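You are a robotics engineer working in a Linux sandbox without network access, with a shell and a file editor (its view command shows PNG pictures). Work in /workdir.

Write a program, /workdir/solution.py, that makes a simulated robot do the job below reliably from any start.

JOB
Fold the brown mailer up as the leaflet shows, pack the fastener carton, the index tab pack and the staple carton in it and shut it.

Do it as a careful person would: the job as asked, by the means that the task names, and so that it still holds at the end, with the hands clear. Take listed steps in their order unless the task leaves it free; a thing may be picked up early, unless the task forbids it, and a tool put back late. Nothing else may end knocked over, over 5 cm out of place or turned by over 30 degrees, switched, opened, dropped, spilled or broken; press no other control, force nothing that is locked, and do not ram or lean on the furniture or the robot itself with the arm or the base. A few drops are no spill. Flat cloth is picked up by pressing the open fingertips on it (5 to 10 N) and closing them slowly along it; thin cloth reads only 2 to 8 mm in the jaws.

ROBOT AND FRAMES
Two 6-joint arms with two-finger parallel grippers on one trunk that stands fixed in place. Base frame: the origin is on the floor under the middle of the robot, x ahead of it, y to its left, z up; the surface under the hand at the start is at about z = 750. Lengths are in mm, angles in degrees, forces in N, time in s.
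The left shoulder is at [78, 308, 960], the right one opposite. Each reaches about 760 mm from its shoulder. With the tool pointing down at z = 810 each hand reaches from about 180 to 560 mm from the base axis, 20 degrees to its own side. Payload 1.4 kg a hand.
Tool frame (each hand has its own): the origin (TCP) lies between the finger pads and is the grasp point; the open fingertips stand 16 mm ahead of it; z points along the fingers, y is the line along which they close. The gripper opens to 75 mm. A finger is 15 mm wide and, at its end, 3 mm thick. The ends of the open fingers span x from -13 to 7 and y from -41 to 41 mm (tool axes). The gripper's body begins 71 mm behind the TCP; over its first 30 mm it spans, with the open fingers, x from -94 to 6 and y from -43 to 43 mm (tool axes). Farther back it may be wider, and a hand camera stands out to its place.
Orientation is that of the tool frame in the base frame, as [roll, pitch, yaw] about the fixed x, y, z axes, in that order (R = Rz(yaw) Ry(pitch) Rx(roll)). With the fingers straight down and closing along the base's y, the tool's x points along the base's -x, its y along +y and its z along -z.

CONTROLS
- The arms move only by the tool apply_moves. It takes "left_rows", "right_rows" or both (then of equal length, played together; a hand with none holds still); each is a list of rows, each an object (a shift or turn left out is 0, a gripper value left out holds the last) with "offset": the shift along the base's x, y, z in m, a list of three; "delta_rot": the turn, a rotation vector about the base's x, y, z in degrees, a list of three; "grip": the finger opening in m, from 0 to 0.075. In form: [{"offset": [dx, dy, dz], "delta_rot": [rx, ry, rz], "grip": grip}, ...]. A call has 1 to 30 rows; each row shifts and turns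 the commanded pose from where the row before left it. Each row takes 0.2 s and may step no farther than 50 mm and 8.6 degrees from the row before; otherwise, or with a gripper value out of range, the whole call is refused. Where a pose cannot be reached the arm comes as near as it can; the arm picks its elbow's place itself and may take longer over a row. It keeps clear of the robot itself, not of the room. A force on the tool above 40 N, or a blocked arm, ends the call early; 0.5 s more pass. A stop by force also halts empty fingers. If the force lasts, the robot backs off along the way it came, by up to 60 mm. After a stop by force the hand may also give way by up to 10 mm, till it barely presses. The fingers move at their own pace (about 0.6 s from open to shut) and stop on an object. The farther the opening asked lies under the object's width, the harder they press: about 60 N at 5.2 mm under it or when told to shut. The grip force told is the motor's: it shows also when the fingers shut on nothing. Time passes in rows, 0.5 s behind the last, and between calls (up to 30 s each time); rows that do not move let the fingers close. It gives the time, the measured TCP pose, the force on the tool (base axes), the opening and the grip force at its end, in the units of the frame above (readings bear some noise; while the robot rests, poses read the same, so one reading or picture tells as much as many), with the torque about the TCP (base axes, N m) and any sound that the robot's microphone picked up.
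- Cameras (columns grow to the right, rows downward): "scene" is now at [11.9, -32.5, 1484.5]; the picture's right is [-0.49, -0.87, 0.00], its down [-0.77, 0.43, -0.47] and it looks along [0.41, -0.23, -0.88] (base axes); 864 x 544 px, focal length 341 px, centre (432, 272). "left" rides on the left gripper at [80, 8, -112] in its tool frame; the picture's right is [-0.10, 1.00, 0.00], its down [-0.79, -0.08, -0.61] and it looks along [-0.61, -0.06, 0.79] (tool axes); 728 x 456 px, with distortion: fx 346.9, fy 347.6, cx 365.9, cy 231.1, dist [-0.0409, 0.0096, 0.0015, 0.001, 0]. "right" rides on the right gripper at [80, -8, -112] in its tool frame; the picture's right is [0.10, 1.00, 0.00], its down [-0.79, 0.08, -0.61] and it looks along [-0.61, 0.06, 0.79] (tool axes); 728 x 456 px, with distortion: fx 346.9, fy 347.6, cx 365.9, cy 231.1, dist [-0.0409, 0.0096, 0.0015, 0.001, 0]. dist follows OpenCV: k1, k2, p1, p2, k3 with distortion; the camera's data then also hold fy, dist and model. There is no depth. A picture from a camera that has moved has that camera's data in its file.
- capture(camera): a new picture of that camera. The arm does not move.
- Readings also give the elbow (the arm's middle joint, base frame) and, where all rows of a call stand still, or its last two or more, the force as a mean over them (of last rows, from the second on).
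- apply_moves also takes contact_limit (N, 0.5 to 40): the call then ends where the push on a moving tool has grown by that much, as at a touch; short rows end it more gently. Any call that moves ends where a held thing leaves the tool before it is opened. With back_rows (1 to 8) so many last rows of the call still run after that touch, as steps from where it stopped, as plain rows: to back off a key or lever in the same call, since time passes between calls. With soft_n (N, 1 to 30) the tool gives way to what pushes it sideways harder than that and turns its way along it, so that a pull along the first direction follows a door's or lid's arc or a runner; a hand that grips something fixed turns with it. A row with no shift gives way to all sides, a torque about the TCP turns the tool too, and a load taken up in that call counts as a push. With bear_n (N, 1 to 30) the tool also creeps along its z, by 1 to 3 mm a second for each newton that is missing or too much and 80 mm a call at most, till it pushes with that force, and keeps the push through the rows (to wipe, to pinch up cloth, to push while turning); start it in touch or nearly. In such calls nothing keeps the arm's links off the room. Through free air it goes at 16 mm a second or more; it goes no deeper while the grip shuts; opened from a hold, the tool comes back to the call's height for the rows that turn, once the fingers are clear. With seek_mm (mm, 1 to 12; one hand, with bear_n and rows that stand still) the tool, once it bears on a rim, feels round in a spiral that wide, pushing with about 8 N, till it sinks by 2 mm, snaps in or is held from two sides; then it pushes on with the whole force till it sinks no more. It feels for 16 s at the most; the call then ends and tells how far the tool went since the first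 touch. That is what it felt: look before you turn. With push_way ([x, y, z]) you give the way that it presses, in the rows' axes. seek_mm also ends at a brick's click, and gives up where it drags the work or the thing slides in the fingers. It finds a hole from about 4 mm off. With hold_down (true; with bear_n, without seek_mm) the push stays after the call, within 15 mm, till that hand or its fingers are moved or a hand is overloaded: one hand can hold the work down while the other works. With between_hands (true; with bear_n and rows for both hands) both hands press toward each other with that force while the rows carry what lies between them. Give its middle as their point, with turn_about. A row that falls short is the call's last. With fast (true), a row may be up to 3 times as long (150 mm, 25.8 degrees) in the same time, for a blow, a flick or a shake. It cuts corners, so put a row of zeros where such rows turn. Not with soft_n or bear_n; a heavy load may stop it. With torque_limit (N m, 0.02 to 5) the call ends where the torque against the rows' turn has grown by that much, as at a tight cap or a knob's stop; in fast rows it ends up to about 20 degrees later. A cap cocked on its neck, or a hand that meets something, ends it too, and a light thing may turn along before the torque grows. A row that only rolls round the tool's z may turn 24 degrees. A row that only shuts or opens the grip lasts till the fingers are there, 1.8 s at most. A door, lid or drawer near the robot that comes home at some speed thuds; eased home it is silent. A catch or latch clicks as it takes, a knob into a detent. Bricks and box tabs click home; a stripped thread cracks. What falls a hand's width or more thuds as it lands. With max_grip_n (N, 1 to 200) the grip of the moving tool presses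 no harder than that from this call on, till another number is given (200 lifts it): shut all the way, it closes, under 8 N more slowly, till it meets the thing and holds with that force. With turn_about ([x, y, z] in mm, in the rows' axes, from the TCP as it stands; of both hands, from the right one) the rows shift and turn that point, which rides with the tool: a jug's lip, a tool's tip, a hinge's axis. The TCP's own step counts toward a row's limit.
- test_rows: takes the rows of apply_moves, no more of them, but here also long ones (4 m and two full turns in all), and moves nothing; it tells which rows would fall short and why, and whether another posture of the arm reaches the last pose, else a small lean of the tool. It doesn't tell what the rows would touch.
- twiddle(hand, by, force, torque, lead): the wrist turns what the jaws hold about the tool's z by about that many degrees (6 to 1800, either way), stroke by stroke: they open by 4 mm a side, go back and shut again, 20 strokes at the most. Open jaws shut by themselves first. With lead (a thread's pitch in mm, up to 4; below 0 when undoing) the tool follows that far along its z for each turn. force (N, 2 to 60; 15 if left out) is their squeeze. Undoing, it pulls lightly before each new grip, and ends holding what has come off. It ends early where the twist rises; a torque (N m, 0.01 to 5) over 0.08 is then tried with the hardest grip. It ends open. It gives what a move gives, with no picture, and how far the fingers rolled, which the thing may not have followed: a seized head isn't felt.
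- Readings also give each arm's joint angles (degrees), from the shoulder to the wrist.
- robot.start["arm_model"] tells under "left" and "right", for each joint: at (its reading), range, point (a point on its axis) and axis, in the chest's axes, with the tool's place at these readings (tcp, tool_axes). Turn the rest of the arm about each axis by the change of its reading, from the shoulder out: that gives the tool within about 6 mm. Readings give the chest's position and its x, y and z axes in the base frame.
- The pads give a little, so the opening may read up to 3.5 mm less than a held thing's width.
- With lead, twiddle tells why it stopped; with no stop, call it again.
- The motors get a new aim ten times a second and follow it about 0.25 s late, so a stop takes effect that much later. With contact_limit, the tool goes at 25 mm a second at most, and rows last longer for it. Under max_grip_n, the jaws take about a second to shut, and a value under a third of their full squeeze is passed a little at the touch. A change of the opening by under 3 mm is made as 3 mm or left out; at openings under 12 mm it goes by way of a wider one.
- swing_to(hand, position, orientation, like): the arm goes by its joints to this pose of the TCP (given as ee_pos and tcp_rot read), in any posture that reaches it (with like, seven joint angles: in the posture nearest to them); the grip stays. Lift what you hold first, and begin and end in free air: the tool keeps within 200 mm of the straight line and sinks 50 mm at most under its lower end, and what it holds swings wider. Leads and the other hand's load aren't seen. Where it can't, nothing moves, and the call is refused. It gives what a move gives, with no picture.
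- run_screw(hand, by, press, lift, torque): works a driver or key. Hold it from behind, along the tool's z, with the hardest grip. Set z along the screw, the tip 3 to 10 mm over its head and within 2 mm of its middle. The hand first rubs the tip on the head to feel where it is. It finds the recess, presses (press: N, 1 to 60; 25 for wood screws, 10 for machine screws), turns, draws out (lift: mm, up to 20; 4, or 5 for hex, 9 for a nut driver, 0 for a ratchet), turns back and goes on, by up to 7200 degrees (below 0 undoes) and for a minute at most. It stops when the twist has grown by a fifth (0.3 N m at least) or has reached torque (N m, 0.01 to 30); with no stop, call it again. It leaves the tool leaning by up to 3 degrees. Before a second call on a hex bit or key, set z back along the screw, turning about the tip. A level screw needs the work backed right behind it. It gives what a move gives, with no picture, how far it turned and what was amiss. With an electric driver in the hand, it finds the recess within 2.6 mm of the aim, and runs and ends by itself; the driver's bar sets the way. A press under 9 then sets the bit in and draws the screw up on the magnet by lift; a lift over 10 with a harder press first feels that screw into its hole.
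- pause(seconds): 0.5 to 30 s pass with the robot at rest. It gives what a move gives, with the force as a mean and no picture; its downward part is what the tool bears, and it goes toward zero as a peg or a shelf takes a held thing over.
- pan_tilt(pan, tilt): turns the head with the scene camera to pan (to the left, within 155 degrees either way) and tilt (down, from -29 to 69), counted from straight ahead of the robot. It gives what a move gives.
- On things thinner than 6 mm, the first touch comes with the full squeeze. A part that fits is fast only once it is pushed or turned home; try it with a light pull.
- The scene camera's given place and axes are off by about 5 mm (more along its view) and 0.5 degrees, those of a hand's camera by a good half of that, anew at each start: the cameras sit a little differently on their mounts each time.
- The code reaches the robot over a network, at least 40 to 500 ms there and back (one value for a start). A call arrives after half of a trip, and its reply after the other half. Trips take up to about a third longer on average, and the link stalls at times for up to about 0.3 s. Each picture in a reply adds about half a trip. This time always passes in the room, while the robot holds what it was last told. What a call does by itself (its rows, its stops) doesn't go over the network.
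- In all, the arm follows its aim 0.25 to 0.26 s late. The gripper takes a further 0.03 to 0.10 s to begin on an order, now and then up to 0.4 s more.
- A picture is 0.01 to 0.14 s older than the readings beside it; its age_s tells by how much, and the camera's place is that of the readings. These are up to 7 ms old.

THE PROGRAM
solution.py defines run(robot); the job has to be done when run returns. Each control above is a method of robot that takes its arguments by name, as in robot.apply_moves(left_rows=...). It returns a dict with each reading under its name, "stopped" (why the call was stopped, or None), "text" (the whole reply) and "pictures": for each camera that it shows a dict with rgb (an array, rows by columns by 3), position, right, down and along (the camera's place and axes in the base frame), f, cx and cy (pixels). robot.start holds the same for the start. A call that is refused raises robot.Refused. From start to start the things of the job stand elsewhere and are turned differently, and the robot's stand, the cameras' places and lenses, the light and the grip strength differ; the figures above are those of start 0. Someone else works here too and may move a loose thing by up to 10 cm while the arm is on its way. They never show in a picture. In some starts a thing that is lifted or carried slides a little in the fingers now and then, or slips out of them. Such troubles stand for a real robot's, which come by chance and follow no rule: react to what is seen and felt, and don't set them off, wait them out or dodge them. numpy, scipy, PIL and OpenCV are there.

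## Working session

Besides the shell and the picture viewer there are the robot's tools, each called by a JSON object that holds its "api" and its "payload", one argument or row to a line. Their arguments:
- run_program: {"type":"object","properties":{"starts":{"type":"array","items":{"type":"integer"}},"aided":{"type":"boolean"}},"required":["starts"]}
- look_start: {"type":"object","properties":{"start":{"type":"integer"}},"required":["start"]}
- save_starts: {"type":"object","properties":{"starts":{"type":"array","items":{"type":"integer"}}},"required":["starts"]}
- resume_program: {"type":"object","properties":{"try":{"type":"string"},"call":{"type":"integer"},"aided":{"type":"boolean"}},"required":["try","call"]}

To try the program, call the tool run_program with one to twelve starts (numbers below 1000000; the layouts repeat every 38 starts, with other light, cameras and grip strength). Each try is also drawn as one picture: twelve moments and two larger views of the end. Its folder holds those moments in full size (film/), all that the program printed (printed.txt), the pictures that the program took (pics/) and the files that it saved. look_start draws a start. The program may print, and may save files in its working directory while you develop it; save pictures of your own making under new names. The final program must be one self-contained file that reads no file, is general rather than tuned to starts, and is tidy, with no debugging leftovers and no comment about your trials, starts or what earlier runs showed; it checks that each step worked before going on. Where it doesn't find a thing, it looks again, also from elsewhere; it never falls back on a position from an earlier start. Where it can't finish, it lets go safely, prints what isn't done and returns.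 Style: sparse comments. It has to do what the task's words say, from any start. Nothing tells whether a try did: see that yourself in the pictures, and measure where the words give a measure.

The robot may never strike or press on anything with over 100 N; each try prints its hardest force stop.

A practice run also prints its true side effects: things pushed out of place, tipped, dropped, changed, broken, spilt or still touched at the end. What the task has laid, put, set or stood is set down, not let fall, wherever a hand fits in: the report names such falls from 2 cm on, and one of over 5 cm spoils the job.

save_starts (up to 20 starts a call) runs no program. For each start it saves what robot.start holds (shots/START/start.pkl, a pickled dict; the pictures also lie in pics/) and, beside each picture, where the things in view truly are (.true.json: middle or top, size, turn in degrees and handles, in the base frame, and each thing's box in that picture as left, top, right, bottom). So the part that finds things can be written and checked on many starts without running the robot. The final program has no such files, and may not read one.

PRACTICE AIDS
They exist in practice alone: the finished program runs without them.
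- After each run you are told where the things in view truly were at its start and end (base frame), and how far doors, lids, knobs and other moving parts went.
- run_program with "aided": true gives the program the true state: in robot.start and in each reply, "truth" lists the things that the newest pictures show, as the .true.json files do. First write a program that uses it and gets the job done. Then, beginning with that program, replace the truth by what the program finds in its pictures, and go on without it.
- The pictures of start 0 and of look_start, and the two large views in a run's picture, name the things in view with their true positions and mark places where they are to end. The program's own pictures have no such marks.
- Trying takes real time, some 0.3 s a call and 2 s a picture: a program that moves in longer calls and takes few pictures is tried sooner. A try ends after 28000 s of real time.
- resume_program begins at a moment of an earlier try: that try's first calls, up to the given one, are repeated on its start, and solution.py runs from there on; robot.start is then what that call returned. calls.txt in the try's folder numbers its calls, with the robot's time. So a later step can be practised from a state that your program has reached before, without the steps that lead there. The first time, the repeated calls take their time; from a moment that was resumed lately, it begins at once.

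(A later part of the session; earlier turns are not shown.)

```bash
cd /workdir && sed -n 520,1061p src/e_job.py
```

```text
        self.note('lifted')
        rig.move(hand, self.to(hand, (s * 135, v, 70), pose, speed=50))

    def crease_back_ear(self, s):
        rig, hand, name, v = self.rig, SIDE[s], SIDE[s] + ' back ear', 92

        def pose(a):
            return stance(-s * np.interp(a, (20, 160), (33, 25)), 13 if s > 0 else 8, 90 if s > 0 else 80)

        if s > 0:
            self.hold_blank('left')
        else:
            self.pin('right', 45, 25, (0, 6, 0), 16)
            self.locate('back', 'front')
        rig.arms[hand].point = TIP
        if self.folds[name] < 20:
            self.lift_back_ear(s, pose(0))
            rig.move(hand, self.to(hand, (s * 160, v, 60), pose(0)))
        else:
            self.over(hand, self.to(hand, (s * 160, v, 0), pose(0), 0))
        rig.move(hand, self.to(hand, (s * 160, v, 25), pose(0), speed=90), self.to(hand, (s * 150, v, 7), pose(0), speed=50))
        self.note('beside')
        self.crease(hand, name, lambda a: (s * np.interp(a, (110, 160), (122, 130)), v), pose, 48, 10, 163, last=1.25, z=-3,
                    watched=True)
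        self.check(name, 68, 'back', 'front')

    # ------------------------------------------------------------ back wall and sides

    def stand_front_wall(self):
        """Sets the held front wall to lean out a little, so that the inner walls get past it."""
        for _ in range(4):
            normal = self.M[:3, :3].T @ self.rig.arms['left'].pose[:3, 1]
            self.folds['front'] = 90 - np.degrees(np.arctan(normal[2] / normal[1]))
            self.note(f'front {self.folds["front"]:.1f}')
            if abs(self.folds['front'] - 88.7) < .8:
                return
            self.carry('left', self.M, press=8, front=88.7)

    def raise_back_wall(self):
        """Turns the back wall up by its right ear, grasp after grasp, and keeps hold of it."""
        name = 'right back ear'
        for k in range(5):
            self.locate('back', name)
            start = self.folds['back']
            spot = np.interp(start, (10, 35), (110, 117)), np.interp(start, (10, 35), (85, 95))
            p = self.spot(name, *spot)[0] + (0, 0, 25)
            lean = next((a for a in range(-14, 10, 2) if at_ease('right', self.to('right', p, (0, a, 90)).T)), 10)
            lean = max(lean, start - 52)
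            self.pinch('right', name, *spot, astride(180 - lean + start), opening=30)
            goal = start + 46 - lean
            if goal > 93 - 2.5 * k:
                break
            self.carry('right', self.M, press=2, back=min(goal, 80), **{name: 92})
            self.rig.wait(SET_TIME)
            self.carry('right', self.M, press=0, back=.63 * self.folds['back'] - 5)
            self.free('right')
        else:
            raise Trouble('the back wall does not come up')
        self.carry('right', self.M, press=2, back=60, **{name: 88})
        self.stand_front_wall()
        self.free('left')
        self.carry('right', shifted(self.M, (20, 0, 0)), press=5, back=95)
        self.press('right', 12)
        self.folds.update(back=92, lid=-1.2)

    def ease_back_wall(self):
        """Lets the back wall lean out a little, so that the side wall gets past the lid's wing."""
        arm = self.rig.arms['right']
        self.press('right', 6)
        for _ in range(6):
            view = self.locate('back', 'front', 'left outer')
            self.folds['back'] = max(np.arange(30, 97, .5), key=lambda a: Edges(
                view, self.M, {**self.folds, 'back': a}, ('lid', 'flap', 'left wing')).score())
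            self.note(f'back {self.folds["back"]}')
            off = 87.7 - self.folds['back']
            if abs(off) < 1.3 or off > 10:
                break
            turn = self.M @ PANELS['back'].fold(np.clip(off, -4, 4)) @ inv(self.M)
            self.rig.move('right', To(turn @ arm.goal, push=arm.push, speed=20))
        if abs(off) > 3.5 or arm.opening < .5:
            if arm.opening > .5:
                # Let go upright, the wall would fling the mailer over onto its lid.
                self.carry('right', self.M, press=2, back=min(self.folds['back'], 52))
            raise Trouble('the back wall does not stand upright')

    def side_stop(self, s, u, z, tu, tv, opening=0, push=(0, 0, 0), speed=50):
        """A stop at a side wall, for the tip of the finger that is nearer to the box's middle."""
        R = stance(-s * tu, tv, 90)
        return self.to(SIDE[s], (s * u, -2, z) + (opening / 2 + 1.5) * R[:, 1] * np.sign(s * R[0, 1]), R, opening, push, speed)

    def wedge_side(self, s):
        """One hand tilts the box, which lifts a side's far edge off the table; the other puts its fingertips under it."""
        rig, hand, holder, finger = self.rig, SIDE[s], SIDE[-s], partial(self.side_stop, s)
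        rig.arms[hand].point = TIP
        if self.folds[hand + ' top'] > 30:
            return
        held, before = rig.here(holder), self.where(holder)
        edge = self.M @ frame((-s * 93, 0, 0))
        tilted = edge @ frame(R=ry(-s * 4.5)) @ inv(edge) @ held.T
        self.over(hand, finger(254, 0, 33, 10))
        rig.both({hand: [finger(254, 14, 33, 10, speed=90)], holder: [To(tilted, push=held.push / 2, speed=15)]})
        rig.settle(hand)
        self.note('tilted')
        rig.move(hand, finger(250, 4, 33, 10, speed=25), finger(222, 4, 33, 10, speed=25))
        rig.move(holder, To(held.T, push=held.push, speed=15))
        self.M = self.M @ frame((self.where(holder) - before) * (1, 1, 0))
        self.folds[hand + ' outer'] = 5
        self.note('wedged')

    def roll_side(self, s):
        """Stands an outer wall up, rolls the inner wall over the ears and presses its tabs into their slots."""
        rig, hand, finger = self.rig, SIDE[s], partial(self.side_stop, s)
        arm, clicks = rig.arms[hand], rig.clicks
        outer, top, inner = family(hand + ' outer')

        def on_wall(a, rolled, tu, tv, opening, force):
            T = placed({outer: a, top: rolled / 2, inner: rolled / 2}, inner)
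            p = apply(T, (s * (np.interp(a, (10, 70), (222, 205)) + np.interp(rolled, (90, 170), (0, 14))), 0, -1.5))
            return finger(s * p[0], p[2], tu, tv, opening, force * T[:3, 2], 35)

        # Aiming past upright keeps the outer wall from falling back; the inner wall would then drag the ears in.
        stops = [on_wall(a, rolled, tu, 34, opening, np.interp(rolled, (30, 50, 130), (4, 3.3, 3)))
                 for a, rolled, tu, opening in ((90, 30, 24, 0), (90, 45, 24, 20), (92, 60, 23, 55), (93, 75, 22, 62),
                                                (94, 90, 20, 62), (94.5, 110, 16, 56), (92, 130, 8, 46))]
        if self.folds[top] > 30:
            # A side that has sprung open again is gathered up from outside.
            beside = To(shifted(stops[4].T, s * 52 * self.M[:3, 0]), stops[4].grip, speed=60)
            self.over(hand, beside)
            rig.move(hand, beside)
            self.note('beside', 'scene')
            rig.move(hand, To(stops[4].T, speed=30))
            self.note('gathered', 'scene')
        else:
            rig.move(hand, *[on_wall(a, min(a, 12), np.interp(a, (0, 90), (33, 24)), np.interp(a, (0, 70), (10, 32)), 0, 1.2)
                             for a in np.linspace(8, 90, 8)])
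            self.note('upright', 'scene')
            rig.move(hand, *stops[:4])
        added = 0
        for stop in stops[4:]:
            added = rig.follow(hand, stop, unit(stop.push), max(added, 0), within=12)
            self.note(f'rolling {added:.1f} {arm.short @ unit(stop.push):.1f}', 'scene')
        # The wall may stop the hand here; the squeeze then shows whether it is in place.
        with suppress(Trouble):
            rig.move(hand, finger(56, 30, 3, 34, 40, (0, 0, -3), 30), finger(57, 12, 0, 34, 38, (0, 0, -2), 30))
            self.note('deep')
            rig.move(hand, *[finger(93.5 - opening, 12, 0, 34, opening) for opening in range(34, 9, -4)])
        squeezing = arm.goal
        for v in (16, 28, 22, 16):
            with suppress(Trouble):
                self.seat_wall(hand, squeezing, v, clicks + 2)
            if rig.clicks >= clicks + 2:
                self.folds.update({outer: 90, top: 90, inner: 90, hand + ' front ear': 90, hand + ' back ear': 90})
                return
        raise Trouble(f'the tabs of the {hand} wall do not click home')

    def seat_wall(self, hand, squeezing, v, clicks):
        """Squeezes a double wall, then presses on its top with the palm while the fingers keep the tabs over the slots."""
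        rig, arm = self.rig, self.rig.arms[hand]
        rig.move(hand, To(squeezing, speed=30), *[To(squeezing, 0)] * 6)
        self.note('squeezed', 'scene')
        rolled = 6 < arm.opening < 16
        rig.move(hand, *[To(squeezing, max(arm.opening + 6, 17))] * 3)
        if not rolled:
            # Squeezed too high up, the tabs jam on the floor.
            rig.move(hand, To(squeezing, push=(0, 0, -8), speed=30))
            self.note('slid')
            return
        above = self.to(hand, (self.where(hand)[0], v, 23), (0, 42, 90), speed=30)
        rig.move(hand, above, *[To(above.T, 0)] * 6)
        self.note('regripped')
        arm.point, rig.squeeze, low = PALM, 5, shifted(above.T, (0, 0, -12))
        try:
            for opening, force in ((0, 12), (0, 19), (17, 19)):
                if rig.clicks < clicks:
                    rig.move(hand, To(low, None, (0, 0, -force), 25), *[To(low, opening, (0, 0, -force), 300)] * 4)
                    self.note(f'pressed {force} {rig.clicks - clicks + 2}')
            rig.move(hand, To(low, 17, speed=25))
        finally:
            arm.point, rig.squeeze = TIP, 200

    def fold_left_side(self):
        if self.folds['left inner'] > 80:
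            return
        self.free('right')
        self.hold_blank('left')
        self.raise_back_wall()
        self.ease_back_wall()
        self.wedge_side(-1)
        self.ease_back_wall()
        self.roll_side(-1)
        self.grip_wall('left')

    def fold_right_side(self):
        if self.folds['right inner'] > 80:
            return
        walls = ('back', 'front', 'right back ear', 'right front ear')
        self.free('right')
        self.locate(*walls)
        self.hold_wall(-1)
        self.carry('left', WALL_PLACE)
        self.locate(*walls)
        self.hold_wall(-1)
        self.press('left', 8)
        self.locate(*walls)
        self.wedge_side(1)
        self.roll_side(1)

    # ------------------------------------------------------------ the goods

    def find_goods(self, name):
        for pan in (-15, 15, 40, -45):
            self.turn_head(pan)
            C = find_carton(self.rig.look('scene'), name, TABLE + BOARD, (430, 50), 450)
            if C is not None:
                break
        if pan != -15:
            self.turn_head(-15)
        if C is None:
            raise Trouble(f'the {name} is nowhere to be seen')
        return C

    def in_box(self, C):
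        return (np.abs(apply(inv(self.M), C[:3, 3])[:2]) < (95, 65)).all()

    def shows_inside(self, name):
        """Whether a carton's colour shows on the stack in the box."""
        size = GOODS[name][0]
        level = shifted(self.M, (0, 0, self.level + size[2]))
        top = self.rig.look('scene').from_above(level, np.arange(-80., 81), np.arange(-52., 53))
        return coloured(top, name).sum() > .15 * size[0] * size[1]

    def grasp(self, name, C):
        """The left hand's pose across a carton's width."""
        C = C if -112 < yaw_of(C) <= 68 else C @ frame(R=rz(180))
        for side in range(0, 17, 2):
            for turn in (0, 8, -8, 16, -16):
                G = C @ frame(R=rz(turn))
                R = stance(CARTON_LEAN, side * np.sign(G[0, 1]), 0)
                T = G @ frame(vec(-4, 0, 2.5 + sind(side) * (GOODS[name][0][1] / 2 + 9)) - R @ TIP, R)
                q = inverse('left', shifted(T, (0, 0, 20)))
                if slack(q) > 8 and q[2] > 40:
                    return T
        raise Trouble(f'the {name} is out of reach')

    def pick(self, name, C):
        rig, arm, width = self.rig, self.rig.arms['left'], GOODS[name][0][1]
        arm.point = TIP

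        def look():
            return find_carton(rig.look('left'), name, TABLE + BOARD, C[:2, 3], 150)

        for turn in range(7):
            T = self.grasp(name, C)
            roll = inverse('left', T)[5]
            T = frame(T[:3, 3], rz(np.clip(roll, -85, 85) - roll) @ T[:3, :3])
            rig.swing({'left': (self.aloft('left', T @ frame((18, 0, -100)), 90), 75)})
            before, C = C, look()
            self.note(f'carton {before[:3, 3]} {yaw_of(before):.1f}' + ('' if C is None else f' {C[:3, 3]} {yaw_of(C):.1f}'), 'left')
            if C is None:
                self.park('left')
                C = self.find_goods(name)
                continue
            if gap(before, C)[0] > 25:
                continue
            T = self.grasp(name, C)
            above = To(shifted(T, (0, 0, 26)), width + 18)
            rig.move('left', above)
            rig.settle('left')
            seen = look()
            self.note('hover ' + ('' if seen is None else f' {seen[:3, 3]} {yaw_of(seen):.1f}'), 'left')
            if turn > 2 if seen is None else (np.abs(apply(inv(C), seen[:3, 3])[:2]) < (12, 7)).all():
                rig.move('left', To(T, speed=40), To(shifted(T, (0, 0, -BOARD - 2)), speed=18))
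                sunk = apply(T, TIP)[2] - apply(arm.pose, TIP)[2]
                self.note(f'sunk {sunk:.1f}')
                if sunk > -5:
                    T = shifted(T, (0, 0, 2.5 - sunk))
                    rig.move('left', To(T, speed=20))
                    rig.settle('left', within=3.5, tries=2)
                    rig.squeeze = 12
                    rig.move('left', *[To(T, 0, speed=300)] * 7)
                    self.note(f'gripped {arm.opening:.1f}')
                    if abs(arm.opening - width) < 5:
                        self.picked_at = T
                        rig.move('left', To(shifted(T, (0, 0, 15)), speed=40),
                                 To(self.aloft('left', shifted(T, (-15, max(150 - T[1, 3], 0), 0)), 45)))
                        return
                    self.release(width + 18)
            rig.move('left', above)
            self.rise('left')
        raise Trouble(f'the {name} does not get into the hand')

    def release(self, opening):
        T = self.rig.arms['left'].goal
        self.rig.move('left', To(T, speed=20), *[To(T, opening, speed=300)] * 4, To(shifted(T, (0, 0, 25)), speed=50))
        self.rig.squeeze, self.picked_at = 200, None

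    def set_box(self):
        """Sets the box where the left hand can reach into it."""
        if not self.held:
            self.locate('lid')
        if not near(self.M, PACK_PLACE, 20, 7):
            self.hold_wall(1)
            self.free('left')
            self.carry('right', PACK_PLACE)
            self.free('right')
            self.locate('lid')

    def deliver(self, name):
        """Sets the held carton down on the stack in the box, unless it has slipped out on the way."""
        rig, arm, width = self.rig, self.rig.arms['left'], GOODS[name][0][1]

        def at(u, v, z, **how):
            return self.to('left', (u - 4, v + 2, z), (CARTON_LEAN, 3, 0), **how)

        self.locate()
        way = [at(-290, -10, 78), at(-190, -25, 108), at(-90, -20, 108), at(0, 0, 108)]
        rig.move('left', *way)
        self.locate()
        rig.move('left', at(0, 0, 108, speed=60))
        rig.settle('left')
        self.note(f'over {arm.opening:.1f}', 'left')
        if arm.opening > width - 5:
            rig.move('left', at(0, 0, self.level + 15, speed=70))
            rig.settle('left')
            rig.move('left', at(0, 0, self.level + 3, speed=20), at(0, 0, self.level + 3, push=(0, 0, -3), speed=20))
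            self.note('down')
        self.release(width + 8)
        rig.move('left', at(0, 0, 108), *way[::-1])
        self.park('left')

    def pack(self, name):
        self.set_box()
        for _ in range(5):
            C = None if self.shows_inside(name) else self.find_goods(name)
            if C is None or self.in_box(C):
                self.level += GOODS[name][0][2]
                return
            self.pick(name, C)
            self.deliver(name)
        raise Trouble(f'the {name} keeps slipping from the fingers')

    # ------------------------------------------------------------ the lid

    def crease_wing(self, s):
        """Takes one finger round the wing's hinge and squeezes the wing against the lid."""
        rig, hand, name = self.rig, SIDE[s], SIDE[s] + ' wing'
        lean, v, span, depth = (60, 186.6, 52, 36) if s > 0 else (76, 173.6, 49, 33)
        self.hold_box(-s, WING_PLACE[s])
        rig.arms[hand].point = MIDDLE

        def normal(a):
            return placed({**self.folds, name: a}, name)[:3, 2]

        def at(a, radius, opening, pushing=False, speed=45):
            L = placed({**self.folds, 'lid': self.folds['lid'] + pushing * np.interp(a, (0, 14, 36, 90), (0, 9, 9, 0))}, 'lid')
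            p = apply(L, (s * (82 + radius * cosd(a)), v, CARD / 2 + radius * sind(a) - opening / 2))
            force = pushing * np.interp(a, (0, 14, 30, 45, 100, 125), (0, 2.5, 2.5, 2, 1.9, 0))
            return self.to(hand, p, L[:3, :3] @ astride(-90 - s * lean, s), opening, force * normal(a), speed)

        def squeezing(a, pushing=False):
            radius = np.interp(a, (40, 65, 110, 163), (span, 46, 41, depth / cosd(17)))
            return at(a, radius, radius * sind(a) + np.interp(a, (100, 163), (7, 2.7)) if a > 90 else 50, pushing)

        behind = at(-22, span - 2, 50, speed=70)
        rig.swing({hand: (shifted(behind.T, self.M[:3, :3] @ vec(s * 45, 0, 15)), 50)})
        rig.move(hand, behind)
        rig.settle(hand)
        self.note('behind')
        rig.move(hand, squeezing(0))
        added = 0
        for a in (14, 25, 36, 48, 60, 75, 90):
            added = rig.follow(hand, squeezing(a, True), self.M[:3, :3] @ normal(a), added, within=4)
            self.note(f'wing {a} {added:.1f} {rig.arms[hand].short @ self.M[:3, :3] @ normal(a):.1f}')
        rig.move(hand, *[squeezing(a, True) for a in np.linspace(100, 163, 7)])
        rig.wait(SET_TIME)
        self.note('squeezed', 'scene')
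        rig.move(hand, *[squeezing(a) for a in np.linspace(155, 75, 7)], at(40, 100, 50, speed=90))
        self.folds[name] = 95
        self.park(hand)
        self.check(name, 70, 'lid')

    def crease_flap(self):
        rig = self.rig
        self.hold_box(1, WING_PLACE[-1])
        rig.arms['left'].point = MIDDLE
        start = self.folds['flap']

        def at(a, u, opening, speed=40):
            T = placed({**self.folds, 'flap': a, 'lid': np.interp(a, (80, 116), (self.folds['lid'], -12))}, 'flap')
            return self.to('left', apply(T, (u, 268, CARD / 2)), T[:3, :3] @ astride(0, -1), opening, speed=speed)

        rig.swing({'left': (at(start, -135, 44).T, 44)})
        rig.move('left', at(start, -56, 44, 70))
        rig.settle('left')
        rig.move('left', *[at(start, -56, g, 50) for g in (20, 10, 0, 0, 0, 0)])
        self.note('pinched')
        if not .5 < rig.arms['left'].opening < 5:
            raise Trouble('the flap is not between the fingers')
        rig.move('left', *[at(a, -56, 0) for a in np.linspace(start, 116, 13)[1:]])
        rig.wait(SET_TIME)
        self.note('bent')
        rig.move('left', *[at(a, -56, 0) for a in np.linspace(116, 68, 6)[1:]], *[at(68, -56, 24)] * 3, at(68, -150, 24, 80))
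        self.folds['flap'] = 63
        self.check('flap', 52, 'lid')

    def shut_lid(self):
        """Squeezes the corner of lid and tuck flap, brings the flap in behind the front wall and presses the lid down."""
        if self.folds['lid'] > 84:
            return
        if self.held or not near(self.M, LID_PLACE, 15, 5):
            self.hold_box(1, LID_PLACE)
            self.free('right')
        self.locate('lid', 'flap')
        rig, turn, first, rest = self.rig, self.M[:3, :3], self.folds['lid'], self.folds['flap']
        rig.arms['left'].point, rig.arms['right'].point = vec(5, 0, 16), TIP
        backstop = [self.to('right', p, (-36, lean, 90), 0, speed=speed) for p, lean, speed in
                    (((120, 72, 105), 12, 90), ((55, 74, 60), 6, 90), ((30, 70, 28), 2, 60), ((30, 61, 28), 2, 20))]

        def on(name, lid, flap, along):
            return apply(placed({**self.folds, 'lid': lid, 'flap': flap}, name), (0, 237.8 + along, 0))

        def onward(a):
            return vec(0, -cosd(a), -sind(a))

        def between(rear, front, push):
            span = rear - front
            R = rx(np.degrees(np.arctan2(span[2], span[1]))) @ stance(54, 0, 0)
            return self.to('left', (rear + front) / 2, R, np.linalg.norm(span), push, 35)

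        def folding(flap, force):
            front = on('flap', first, flap, np.interp(flap, (60, 100), (53, 46)))
            return between(front - 70 * onward(first - 15), front, force * onward(first + flap + 15))

        def corner(lid):
            push = np.interp(lid, (25, 50), (4.5, 3)) * onward(lid + 104) + np.interp(lid, (10, 25), (2.2, 1.6)) * onward(lid + 14)
            return between(on('lid', lid, 114, -30), on('flap', lid, 114, 45), push)

        def closing(lid, span, slope):
            rear = on('lid', lid, 0, -30)
            return between(rear, rear + span * onward(slope), 3.8 * onward(lid))

        above = folding(rest - 20, 0)
        rig.swing({'left': (shifted(above.T, turn @ vec(-100, 0, 10)), 70)})
        rig.move('left', above)
        rig.settle('left')
        self.note('above')
        rig.move('left', folding(rest, 0), *[folding(a, 2.8) for a in np.linspace(rest + 10, 110, 5)])
        self.note('pushed', 'scene')
        added, backed = 0, False
        for lid in np.arange(65, min(first + 2, 60), -6)[::-1]:
            # From here on the push would slide the box, so the right hand's shut fingers back it up.
            if lid > 30 and not backed:
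                rig.swing({'right': (backstop[0].T, 0)})
                rig.move('right', *backstop[1:3])
                rig.settle('right')
                rig.move('right', backstop[3])
                backed = True
            added = rig.follow('left', corner(lid), turn @ onward(lid + 14), added)
            self.note(f'lid {lid} {added:.1f} {rig.arms["left"].short @ turn @ onward(lid + 14):.1f}')
        self.note('entered', 'scene')
        rig.move('left', closing(68, 45, 36), closing(72, 45, 22), closing(77, 60, 20))
        self.note('tucked', 'scene')
        rig.move('left', closing(82, 60, 20), closing(90, 60, 20))
        self.note('down')
        self.press('left', 5)
        self.note('pressed', 'scene')
        self.press('left', 0)
        self.rise('left', height=130)
        rig.move('right', *backstop[2::-1])
        self.park(*HANDS)
        self.folds.update(lid=90, flap=90)
        self.check('lid', 84)

    # ------------------------------------------------------------ the whole

    def back_off(self):
        """Sets down what is carried, lets go of the mailer and takes both hands away, each to its own side."""
        rig = self.rig
        with suppress(Trouble):
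            if self.picked_at is not None:
                self.rise('left', height=110)
                rig.move('left', To(self.aloft('left', self.picked_at, 110)), To(shifted(self.picked_at, (0, 0, 15))),
                         To(self.picked_at, speed=25))
                self.release(min(rig.arms['left'].opening + 18, 75))
        rig.squeeze = 200
        for s, hand in sorted(SIDE.items(), key=lambda item: item[1] in self.held):
            arm = rig.arms[hand]
            if near(arm.goal, PARK[hand], 3, 2):
                continue
            with suppress(Trouble):
                self.let_go(hand, np.clip(arm.opening + 16, 24, 75))
            with suppress(Trouble):
                # Till a side holds the back wall up, the mailer may tip and lift its front wall high.
                self.rise(hand, height=CLEAR if self.folds['left inner'] > 80 else 150)
            with suppress(Trouble):
                aside = s * max(170 - s * self.where(hand)[0], 0) * self.M[:3, 0]
                rig.move(hand, To(self.aloft(hand, shifted(arm.goal, aside), CLEAR)))
            with suppress(Trouble):
                self.park(hand)
        self.held.clear()
        self.free()

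    def steps(self):
        """What is to be done, how, and the folds that a failed try leaves in doubt."""
        return [('laying the blank out', self.place_blank, None),
                ('the front wall', self.crease_front_wall, ('back', 'front')),
                ('the left back ear', lambda: self.crease_back_ear(-1), ('left back ear',)),
                ('the left front ear', lambda: self.crease_front_ear(-1), ('left front ear',)),
                ('the right front ear', lambda: self.crease_front_ear(1), ('right front ear',)),
                ('the right back ear', lambda: self.crease_back_ear(1), ('right back ear',)),
                ('the back wall and the left side', self.fold_left_side, ('back', 'left outer')),
                ('the right side', self.fold_right_side, ('right outer',)),
                *[(f'packing the {name}', lambda name=name: self.pack(name), ()) for name in GOODS],
                ('the right wing', lambda: self.crease_wing(1), ('right wing',)),
                ('the tuck flap', self.crease_flap, ('flap',)),
                ('the left wing', lambda: self.crease_wing(-1), ('left wing',)),
                ('shutting the lid', self.shut_lid, ('lid',))]

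    def attempt(self, what, step, doubts):
        for again in range(4):
            try:
                if again and doubts is not None:
                    self.locate(unsure=doubts)
                step()
                return True
            except Trouble as trouble:
                print(f'Trouble with {what}: {trouble}.')
                self.note('trouble', 'scene')
                self.back_off()
        return False

    def work(self):
        steps = self.steps()
        for k, step in enumerate(steps):
            if not self.attempt(*step):
                print('Not done: ' + ', '.join(what for what, *_ in steps[k:]) + '.')
                return
        print('The mailer is folded, packed and shut.')


def run(robot):
    Job(Rig(robot)).work()
```

```bash
cd /workdir && cat src/dbg.py | head -130; grep -n -m12 -E "loaded|peeled|pinned|short by" runs/077_start120/out.txt | cut -c1-260
```

```text
import sys,pickle,os,time
from e_job import *
from PIL import Image
np.set_printoptions(precision=1,suppress=True,linewidth=200)
SHORT={'front wall':'F','back wall':'B','left front ear':'lfe','right front ear':'rfe','left back ear':'lbe','right back ear':'rbe','left outer wall':'lo','right outer wall':'ro','left wall top':'lt','right wall top':'rt','left inner wall':'li','right inner wall':'ri','lid':'L','left lid wing':'lw','right lid wing':'rw','tuck flap':'T'}
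class DRig(Rig):
    n=0; now=0; watch=(); full=False; truth={}; quiet=False
    def call(self,name,**args):
        r=super().call(name,**args); self.n+=1; self.now=r.get('time_s',self.now)
        self.truth={t['name'].replace('brown mailer ',''):t for t in r.get('truth',[])}
        if name!='capture':
            odd=[l for l in r['text'].split('\n') if not l.startswith(('time_s','left_','right_','chest','head pan','left joints','right joints','stops so far'))]
            if odd: print('   !!',self.n,*odd)
            for h in HANDS:
                f=vec(*r.get(h+'_contact_force',(0,0,0)))
                if np.linalg.norm(f)>25:
                    import traceback; w=[f'{x.name}:{x.lineno}' for x in traceback.extract_stack() if x.filename.endswith('e_job.py')]
                    print('   !!',self.n,'FORCE',h,f'{np.linalg.norm(f):.0f}',f,*w[::-1][:2])
        return r
    def state(self):
        t=self.truth; m=t.get('brown mailer')
        s=' '.join(f"{v}={t[k]['now']:.1f}" for k,v in SHORT.items() if k in t and (min(abs(t[k]['now']),abs(t[k]['now']-90))>1.5 or self.full or (k in self.watch)))
        return (f"M={m['centre'][0]:.0f},{m['centre'][1]:.0f},{m['centre'][2]:.0f} {m['yaw']:.0f} t{m['tilt']} " if m else '')+s
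    def tell(self,tag,M=np.eye(4),hands=HANDS,cams=('scene',)):
        tr={}
        for c in cams:
            v=self.look(c); tr.update(self.truth); Image.fromarray(v.rgb).save(f'v_{self.n:03d}_{tag.replace(" ","_")}_{c}.jpg',quality=90)
        if cams: self.truth=tr
        s=''
        for h in hands:
            a=self.arms[h]; s+=f" {h[0]}: p={apply(inv(M),a.pose[:3,3])} e={M[:3,:3].T@(a.pose[:3,3]-a.goal[:3,3])} o={a.opening:.0f}"
        print(f'#{self.n} {self.now:.0f}s {tag}:',self.state(),s)
    def save(self,name,**extra):
        d={k:v for k,v in self.__dict__.items() if k!='robot'}
        pickle.dump((d,extra),open(f'ck_{name}.pkl','wb')); print(f'== checkpoint {name} at call {self.n}')
    def load(self,run,name):
        d,extra=pickle.load(open(f'/workdir/runs/{run}/ck_{name}.pkl','rb')); self.__dict__.update(d)
        for a in self.arms.values(): a.__dict__.setdefault('push',np.zeros(3)); a.__dict__.setdefault('point',vec(2,0,16))
        return extra
def begin():
    sys.stdout=open('out.txt','w',buffering=1)
def tool(p,z,y,at=(0,0,0)):
    z=unit(z); y=unit(np.array(y,float)-z*(z@np.array(y,float))); R=np.c_[np.cross(y,z),y,z]
    return frame(np.array(p,float)-R@vec(*at),R)
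def link_frames(hand,T):
    q=inverse(hand,T); R=rz(q[0]); p=SHOULDER+R@vec(20,0,0); F=[]
    for turn,link in ((q[1],(0,0,264)),(q[2]-90,(245,0,60)),(q[3],(74,0,0))):
        R=R@ry(turn); p=p+R@vec(*link); F.append(frame(p,R))
    F.append(frame(p,R@rz(90-q[4])))
    F=[MIRROR@f for f in F] if hand=='left' else F
    return np.array(F[:3]+[F[3]]+[T@MIRROR if hand=='left' else T])
_link,_sph=pickle.load(open('/workdir/dev/spheres.pkl','rb'))
def spheres(hand,T):
    f=link_frames(hand,T)[_link]; return np.einsum('kij,kj->ki',f[:,:3,:3],_sph[:,:3])+f[:,:3,3]
def clear(L,R):
    A,B=spheres('left',L),spheres('right',R)
    return (np.linalg.norm(A[:,None]-B[None],axis=-1)-_sph[:,3][:,None]-_sph[:,3][None]).min()
def room(hand,T):
    s=spheres(hand,T); r=_sph[:,3]; use=_link>=2
    box=np.hypot(np.maximum(s[:,0]-160,0),np.maximum(s[:,2]-885,0))-r
    cyl=np.hypot(s[:,0]-60,s[:,1]-(300 if hand=='left' else -300))-r-62
    return min(box[use].min(),cyl[use].min())

class DJob(Job):
    forces=False; errors=False
    first=0
    def steps(self): return super().steps()[self.first:]
    def attempt(self,what,step,doubts):
        def wrapped():
            try: step()
            except Trouble as e:
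                import traceback; print('TB',' < '.join(f'{f.name}:{f.lineno}' for f in traceback.extract_tb(e.__traceback__)[::-1])); raise
        ok=super().attempt(what,wrapped,doubts)
        if ok: self.mark(f's{[w for w,*_ in Job.steps(self)].index(what)+1}')
        return ok
    def note(self,tag,*cams,view=None):
        rig=self.rig; tr=dict(rig.truth)
        if view is not None:
            import copy; v=copy.copy(view); v.soft=v.log=v.like=None; v.hidden=v.hidden.astype(np.uint8)
            pickle.dump((v,rig.truth,self.M,dict(self.folds)),open(f'v_{rig.n:03d}_{tag.split()[0]}_scene.pkl','wb')); Image.fromarray(v.rgb).save(f'v_{rig.n:03d}_{tag.split()[0]}_scene.jpg',quality=90)
        for c in cams:
            v=rig.look(c); tr.update(rig.truth); Image.fromarray(v.rgb).save(f'v_{rig.n:03d}_{tag.split()[0]}_{c}.jpg',quality=90)
            v.soft=None; v.hidden=v.hidden.astype(np.uint8); pickle.dump((v,rig.truth,self.M,dict(self.folds)),open(f'v_{rig.n:03d}_{tag.split()[0]}_{c}.pkl','wb'))
        rig.truth=tr
        s=''
        for h in HANDS:
            p=self.where(h)
            if np.hypot(*p[:2])<330 and p[2]<190: s+=f" {h[0].upper()}{p}"+(f"o{rig.arms[h].opening:.0f}")+(f" F{self.M[:3,:3].T@rig.arms[h].force}" if self.forces else '')+(f" e{p-apply(inv(self.M)@rig.arms[h].goal,rig.arms[h].point)} p{self.M[:3,:3].T@rig.arms[h].push}" if self.errors else '')
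        print(f'#{rig.n} {rig.now:.0f}s {tag}:',rig.state(),s)
    def save(self,name):
        for v,_,_ in self.rig.tips: v.rgb=v.soft=v.hidden=None
        self.rig.save(name,**{k:v for k,v in self.__dict__.items() if k!='rig'})
    def load(self,run,name):
        self.__dict__.update(self.rig.load(run,name))
    def mark(self,name): self.save(name)
def start(robot,run=None,name=None):
    begin(); job=DJob(DRig(robot))
    if run: job.load(run,name); job.first=int(name[1:])
    return job

LONG={'front wall':'front','back wall':'back','lid':'lid','tuck flap':'flap'}
for _s in ('left','right'): LONG.update({f'{_s} front ear':f'{_s} front ear',f'{_s} back ear':f'{_s} back ear',f'{_s} outer wall':f'{_s} outer',f'{_s} wall top':f'{_s} top',f'{_s} inner wall':f'{_s} inner',f'{_s} lid wing':f'{_s} wing'})
def true_folds(t): return {v:t[k]['now'] for k,v in LONG.items() if k in t}
def load_view(f):
    v,t,M,folds=pickle.load(open(f,'rb')); v.soft=cv2.GaussianBlur(v.rgb.astype(np.float32),(0,0),.7); v.hidden=v.hidden.astype(np.float32); return v,t,M,folds
def overlay(v,M,folds,z=3,pad=25):
    e=Edges(v,M,folds); e.find(2); lo=np.maximum(e.uv.min(0)-pad,0).astype(int); hi=(e.uv.max(0)+pad).astype(int)
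    im=cv2.resize(v.rgb[lo[1]:hi[1],lo[0]:hi[0]],None,fx=z,fy=z,interpolation=cv2.INTER_CUBIC); r=np.abs(e.miss(frames_of(M,folds)))
    for p,f,d,c in zip(e.uv,e.found,r,e.clear): cv2.circle(im,tuple(((p-lo+.5)*z).astype(int)),1,((0,255,0) if c else (0,255,255)) if f and d<1 else (255,0,0),-1)
    return im
def sheet(ims,cols=3,file='/workdir/dev/v.png',w=None):
    w=w or 1400//cols; ims=[cv2.resize(i,(w,int(i.shape[0]*w/i.shape[1])),interpolation=cv2.INTER_AREA) for i in ims]; h=max(i.shape[0] for i in ims)
    W=np.zeros((h*((len(ims)+cols-1)//cols),w*cols,3),np.uint8)
    for k,i in enumerate(ims): W[k//cols*h:k//cols*h+i.shape[0],k%cols*w:(k%cols+1)*w]=i
    Image.fromarray(W).save(file)
def patch(name,*pairs):
    import inspect,textwrap,e_job
    s=textwrap.dedent(inspect.getsource(getattr(Job,name)))
    for a,b in pairs:
        assert a in s,a
        s=s.replace(a,b)
    d={}; exec(s,e_job.__dict__,d); setattr(Job,name,d[name])
8:#80 197s pinned left: M=392,-226,752 -53 t0   L[-29.4  82.4  -6.8]o0
10:#87 209s loaded -0.5: M=392,-226,752 -53 t0   L[-29.5  76.3  -6.4]o0 R[  49.1 -126.7   -0.3]o40
11:#90 218s peeled 73 145: M=394,-227,752 -52 t0   L[-28.9  76.8  -6.3]o0 R[ 56.8 -55.  126.4]o40
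13:#99 234s loaded -0.4: M=394,-228,752 -52 t0   L[-29.8  76.5  -6.5]o0 R[  51.2 -126.6   -0.1]o40
14:#102 243s peeled 83 149: M=396,-229,752 -51 t0   L[-29.6  77.   -6.5]o0 R[ 58.4 -56.8 126.7]o40
16:#111 258s loaded -0.6: M=396,-229,752 -51 t0   L[-30.3  76.8  -6.5]o0 R[  50.3 -126.8   -0.2]o40
17:#114 267s peeled 82 148: M=397,-229,752 -50 t0   L[-29.9  76.9  -6.4]o0 R[ 57.6 -57.9 126.4]o40
20:#123 283s loaded -0.8: M=397,-230,752 -50 t0   L[-30.   76.9  -6.4]o0 R[  47.7 -127.     0. ]o40
21:#126 292s peeled 82 148: M=398,-230,752 -50 t0   L[-29.7  76.8  -6.4]o0 R[ 55.8 -56.3 126.7]o40
28:#144 336s pinned left: M=399,-231,752 -50 t0   L[-28.6  84.   -6.7]o0
29:#151 348s loaded -0.1: M=399,-231,752 -50 t0   L[-29.1  78.1  -6.5]o0 R[  52.6 -126.3   -0.3]o40
32:#154 357s peeled 82 149: M=399,-232,752 -49 t0   L[-28.9  78.1  -6.4]o0 R[ 53.9 -56.3 124.9]o40
```

```bash
cd /workdir && for r in runs/075_* runs/077_*; do echo "== $r"; grep -E "loaded|peeled" $r/out.txt | head -4 | cut -c1-150; done; grep -n "def stance" -A8 src/*.py | head -30; grep -n "^CARD" src/*.py
```

```text
== runs/075_start116
#89 208s loaded 2.1: M=400,-226,752 -53 t0   L[-26.9  73.7  -7.1]o0 R[  49.  -124.1    0.8]o40
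#92 217s peeled 212 10: M=412,-220,785 -51 t36 F=8.3 B=35.9 lo=3.6 ro=3.2  L[-26.1  75.5  -7. ]o0 R[ 54.9 -78.7 116.8]o40
== runs/075_start117
#77 200s loaded 0.5: M=382,-238,752 -55 t0   L[-28.5  75.8  -6.1]o0 R[  55.3 -125.7   -0.1]o40
#80 209s peeled 207 13: M=395,-232,786 -53 t37 F=8.7 B=36.9 lo=3.5 ro=3.1  L[-27.8  77.8  -5.9]o0 R[ 60.  -79.  119.5]o40
== runs/075_start118
#112 240s loaded 1.0: M=391,-227,752 -55 t0   L[-27.3  74.   -7.6]o0 R[  54.1 -125.2    0.4]o41
#115 249s peeled 78 144: M=396,-229,752 -53 t0   L[-26.4  76.2  -7.3]o0 R[ 59.9 -55.7 130.3]o40
#124 262s loaded 0.8: M=396,-229,752 -53 t0   L[-27.7  74.1  -7.2]o0 R[  51.2 -125.4    0.4]o41
#127 270s peeled 207 1: M=409,-222,787 -52 t37 F=8.8 B=37.2 lo=3.6 ro=3.2  L[-26.4  75.9  -7. ]o0 R[ 56.8 -77.3 120.2]o40
== runs/075_start119
#84 178s loaded -0.2: M=391,-234,752 -53 t0   L[-29.8  73.7  -7. ]o0 R[  52.7 -126.4   -1.1]o40
#87 187s peeled 102 148: M=396,-235,752 -51 t0   L[-28.9  75.7  -7. ]o0 R[ 59.5 -57.1 126.2]o40
#96 200s loaded 0.3: M=396,-235,752 -51 t0   L[-30.4  73.5  -6.8]o0 R[  50.4 -125.9   -1.1]o40
#99 208s peeled 96 146: M=400,-237,752 -49 t1   L[-29.4  75.2  -7.1]o0 R[ 56.  -56.6 125.1]o40
== runs/075_start204
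#95 220s loaded 2.5: M=401,-230,752 -54 t0   L[-27.5  67.9  -9.3]o0 R[  55.1 -123.7    0.8]o40
#98 229s peeled 93 143: M=405,-231,753 -53 t1   L[-26.4  69.3  -8.7]o0 R[ 59.5 -56.  126.3]o40
#105 241s loaded 3.3: M=405,-231,752 -53 t0   L[-27.6  68.3  -9.5]o0 R[  53.9 -122.9    1. ]o40
#108 250s peeled 215 21: M=421,-222,790 -51 t42 F=7.0 B=41.9 lo=3.1 ro=2.9  L[-26.7  70.2  -9. ]o0 R[ 59.8 -61.8 121.5]o40
== runs/075_start205
#66 141s loaded 0.8: M=386,-233,752 -52 t0   L[-27.6  71.7  -9.7]o0 R[  54.1 -125.4   -0. ]o40
#69 150s peeled 205 6: M=397,-226,786 -51 t37 F=8.4 B=36.7 lo=3.6 ro=3.1  L[-27.1  72.5  -9.7]o0 R[ 57.  -80.9 118.7]o40
== runs/075_start207
#77 180s loaded 0.9: M=391,-230,752 -54 t0   L[-27.2  73.6  -7.3]o0 R[  52.4 -125.3    0.2]o41
#80 189s peeled 223 15: M=404,-223,787 -53 t38 F=8.5 B=37.8 lo=3.3 ro=2.9  L[-26.5  75.1  -7.1]o0 R[ 57.8 -77.  121.4]o40
== runs/075_start208
#87 220s loaded 1.4: M=395,-231,752 -54 t0   L[-28.8  70.9  -7.7]o0 R[  50.6 -124.8    0.8]o40
#90 230s peeled 98 148: M=399,-232,752 -52 t0   L[-27.9  72.2  -8. ]o0 R[ 57.7 -56.2 126.5]o40
#99 246s loaded 1.5: M=399,-232,752 -52 t0   L[-28.7  70.6  -7.8]o0 R[  51.1 -124.7    0.7]o40
#102 256s peeled 219 11: M=413,-225,787 -50 t38 F=8.4 B=38.1 lo=3.3 ro=3.0  L[-27.7  72.8  -7.5]o0 R[ 57.9 -74.2 122.7]o40
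== runs/077_start120
#87 209s loaded -0.5: M=392,-226,752 -53 t0   L[-29.5  76.3  -6.4]o0 R[  49.1 -126.7   -0.3]o40
#90 218s peeled 73 145: M=394,-227,752 -52 t0   L[-28.9  76.8  -6.3]o0 R[ 56.8 -55.  126.4]o40
#99 234s loaded -0.4: M=394,-228,752 -52 t0   L[-29.8  76.5  -6.5]o0 R[  51.2 -126.6   -0.1]o40
#102 243s peeled 83 149: M=396,-229,752 -51 t0   L[-29.6  77.   -6.5]o0 R[ 58.4 -56.8 126.7]o40
== runs/077_start121
#114 267s loaded 0.4: M=385,-227,752 -51 t0   L[-29.9  81.3  -5.6]o0 R[  53.8 -125.8   -0.2]o41
#117 276s peeled 88 146: M=385,-228,752 -51 t0   L[-29.9  81.2  -5.6]o0 R[ 57.9 -57.3 127.9]o40
#126 292s loaded 0.6: M=385,-228,752 -51 t0   L[-30.3  81.7  -5.6]o0 R[  51.1 -125.6   -0.2]o41
#129 301s peeled 83 143: M=385,-228,752 -51 t0   L[-30.1  81.4  -5.5]o0 R[ 55.1 -56.7 126.8]o40
== runs/077_start122
#79 198s loaded -6.2: M=388,-238,752 -54 t0   L[-27.8  70.4  -8.9]o0 R[  54.8 -132.4   -1.7]o40
#82 207s peeled 148 152: M=389,-239,752 -53 t0   L[-27.6  70.9  -8.7]o0 R[ 58.7 -57.3 127.9]o40
#91 223s loaded -5.5: M=389,-239,752 -53 t0   L[-28.   70.6  -8.6]o0 R[  48.8 -131.7   -1.2]o40
#94 232s peeled 151 154: M=391,-240,752 -52 t0   L[-27.6  71.   -8.6]o0 R[ 59.4 -58.1 126.4]o40
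== runs/077_start123
#82 171s loaded -4.2: M=387,-237,752 -55 t0   L[-27.6  77.4  -6.4]o0 R[  53.3 -130.4   -4.2]o40
#85 180s peeled 213 12: M=401,-230,787 -54 t38 F=8.6 B=38.3 lo=3.5 ro=3.0  L[-26.9  78.6  -6.5]o0 R[ 53.5 -76.3 121.4]o40
== runs/077_start124
#70 158s loaded -4.7: M=392,-233,752 -54 t0   L[-27.5  73.1  -8.4]o0 R[  48.5 -130.9    0.7]o40
#73 166s peeled 89 146: M=393,-234,752 -53 t0   L[-27.3  73.3  -8.3]o0 R[ 56.6 -57.2 125.8]o40
#82 180s loaded -4.9: M=393,-234,752 -53 t0   L[-27.7  72.7  -8. ]o0 R[  51.8 -131.1    0.9]o40
#85 189s peeled 93 150: M=395,-235,752 -52 t0   L[-27.2  73.4  -7.9]o0 R[ 58.8 -56.  127.4]o40
== runs/077_start125
#87 189s loaded -1.7: M=393,-221,752 -51 t0   L[-29.4  78.2  -5.9]o0 R[  51.2 -127.9   -0. ]o40
#90 198s peeled 101 149: M=394,-221,752 -51 t0   L[-29.1  78.1  -5.7]o0 R[ 58.9 -56.2 126.1]o40
#99 211s loaded -1.5: M=394,-222,752 -51 t0   L[-29.7  78.8  -5.6]o0 R[  49.9 -127.7   -0. ]o40
#102 220s peeled 121 149: M=394,-222,752 -51 t0   L[-29.4  78.5  -5.4]o0 R[ 57.7 -58.  125.7]o40
src/a_base.py:191:def stance(tu, tv, spin):
src/a_base.py-192-    """Fingers down with their sloping backs toward the azimuth spin, then tipped toward (tu, tv), in degrees."""
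src/a_base.py-193-    return from_rotvec((tv, -tu, 0)) @ rz(spin) @ DOWN
src/a_base.py-194-
src/a_base.py-195-
src/a_base.py-196-class Arm:
src/a_base.py-197-    """What is known of one arm: its joints' offsets, play and friction, and its camera's seat."""
src/a_base.py-198-    PLAY = vec(.3, .05, 0, .1, .18, .08)
src/a_base.py-199-
src/a_base.py:12:CARD = 2.7
```

```bash
cd /workdir && for r in runs/076_*; do echo "== $r"; grep TRIAL $r/out.txt | head -5 | cut -c1-120; done
```

```text
== runs/076_start106
TRIAL f13 0 t0 F0.2 p0[-0.9  2.3  0.4] p1[12.7 55.5 52.5] after0.7
TRIAL tv14 1 t9 F5.0 p0[0.3 1.  1. ] p1[-0.   7.4 36. ] after0.7
TRIAL corner 1 t10 F5.0 p0[0.  1.7 0.6] p1[ 4.  10.7 36.4] after0.7
TRIAL full 1 t10 F5.1 p0[0.3 3.  0.5] p1[ 5.9 12.8 37.3] after0.7
TRIAL rot 1 t17 F7.2 p0[-1.3  1.9  0.5] p1[ 3.2 23.2 43.2] after10.5
== runs/076_start111
TRIAL f13 0 t0 F0.3 p0[-2.1  0.9  0.3] p1[13.  56.7 54.2] after0.3
TRIAL rot 1 t9 F4.9 p0[ 0.3 -0.1 -0.2] p1[-0.3  5.3 36.2] after0.1
TRIAL corner 1 t9 F4.7 p0[-3.8  0.1  0.1] p1[-1.1  7.6 34.5] after0.4
TRIAL full 1 t10 F5.3 p0[-1.1  1.3  0.1] p1[ 3.5 10.5 37.5] after0.4
TRIAL fast 1 t9 F4.9 p0[-1.8 -0.  -0.2] p1[-1.1  6.9 35.1] after0.3
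== runs/076_start118
TRIAL base 1 t9 F4.9 p0[-0.6  0.8  0.2] p1[ 2.9  9.1 35.5] after0.9
TRIAL full 1 t10 F5.2 p0[-0.6  2.2  0.3] p1[ 4.7 12.  37. ] after1.1
TRIAL tv0 0 t0 F-0.0 p0[1.4 1.3 2.1] p1[15.2 59.  49.9] after1.0
TRIAL fast 1 t9 F5.2 p0[1.1 1.  0.3] p1[ 2.   8.3 37. ] after1.0
TRIAL f13 1 t15 F8.3 p0[0.9 1.9 0.7] p1[10.9 24.9 42.6] after5.9
== runs/076_start119
TRIAL rot 1 t9 F5.1 p0[ 0.1  0.2 -0.9] p1[ 1.6  6.2 36.6] after0.6
TRIAL fast 1 t9 F4.8 p0[ 0.5  0.1 -0.9] p1[ 1.9  6.8 34.2] after0.5
TRIAL tv0 0 t0 F-0.0 p0[1.9 0.  0.5] p1[13.7 55.8 48. ] after0.5
TRIAL corner 1 t9 F4.9 p0[-2.8  0.1 -0.7] p1[-1.   6.9 35.2] after1.0
TRIAL f13 1 t10 F5.9 p0[ 0.1  1.2 -0.9] p1[ 6.5 12.  37. ] after0.7
== runs/076_start204
TRIAL tv0 0 t0 F-0.0 p0[3.3 2.8 2. ] p1[16.5 60.9 50.8] after0.9
TRIAL full 1 t9 F4.7 p0[2.7 4.1 1.6] p1[ 9.6 15.  36.8] after1.2
TRIAL f13 1 t13 F6.8 p0[-2.3  3.7  1.4] p1[ 7.  22.7 40.3] after1.2
TRIAL tv14 1 t9 F4.7 p0[0.4 2.4 1.5] p1[ 1.4  9.6 36.4] after1.0
TRIAL fast 1 t10 F4.8 p0[1.  2.6 1.1] p1[ 4.3 12.  36.6] after1.2
== runs/076_start208
TRIAL f13 0 t0 F0.5 p0[0.8 1.8 0.7] p1[15.9 59.4 55.8] after1.6
TRIAL corner 1 t9 F4.4 p0[-1.2  1.4  1.1] p1[ 0.3  8.6 35.2] after1.5
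TRIAL full 1 t10 F4.9 p0[-1.4  2.8  0.7] p1[ 1.7 10.4 36.8] after1.4
TRIAL rot 1 t18 F7.0 p0[1.3 1.7 0.4] p1[ 6.  26.1 43.2] after6.4
TRIAL tv0 0 t2 F8.8 p0[0.7 0.2 1.8] p1[11.4 48.2 44. ] after3.6
```

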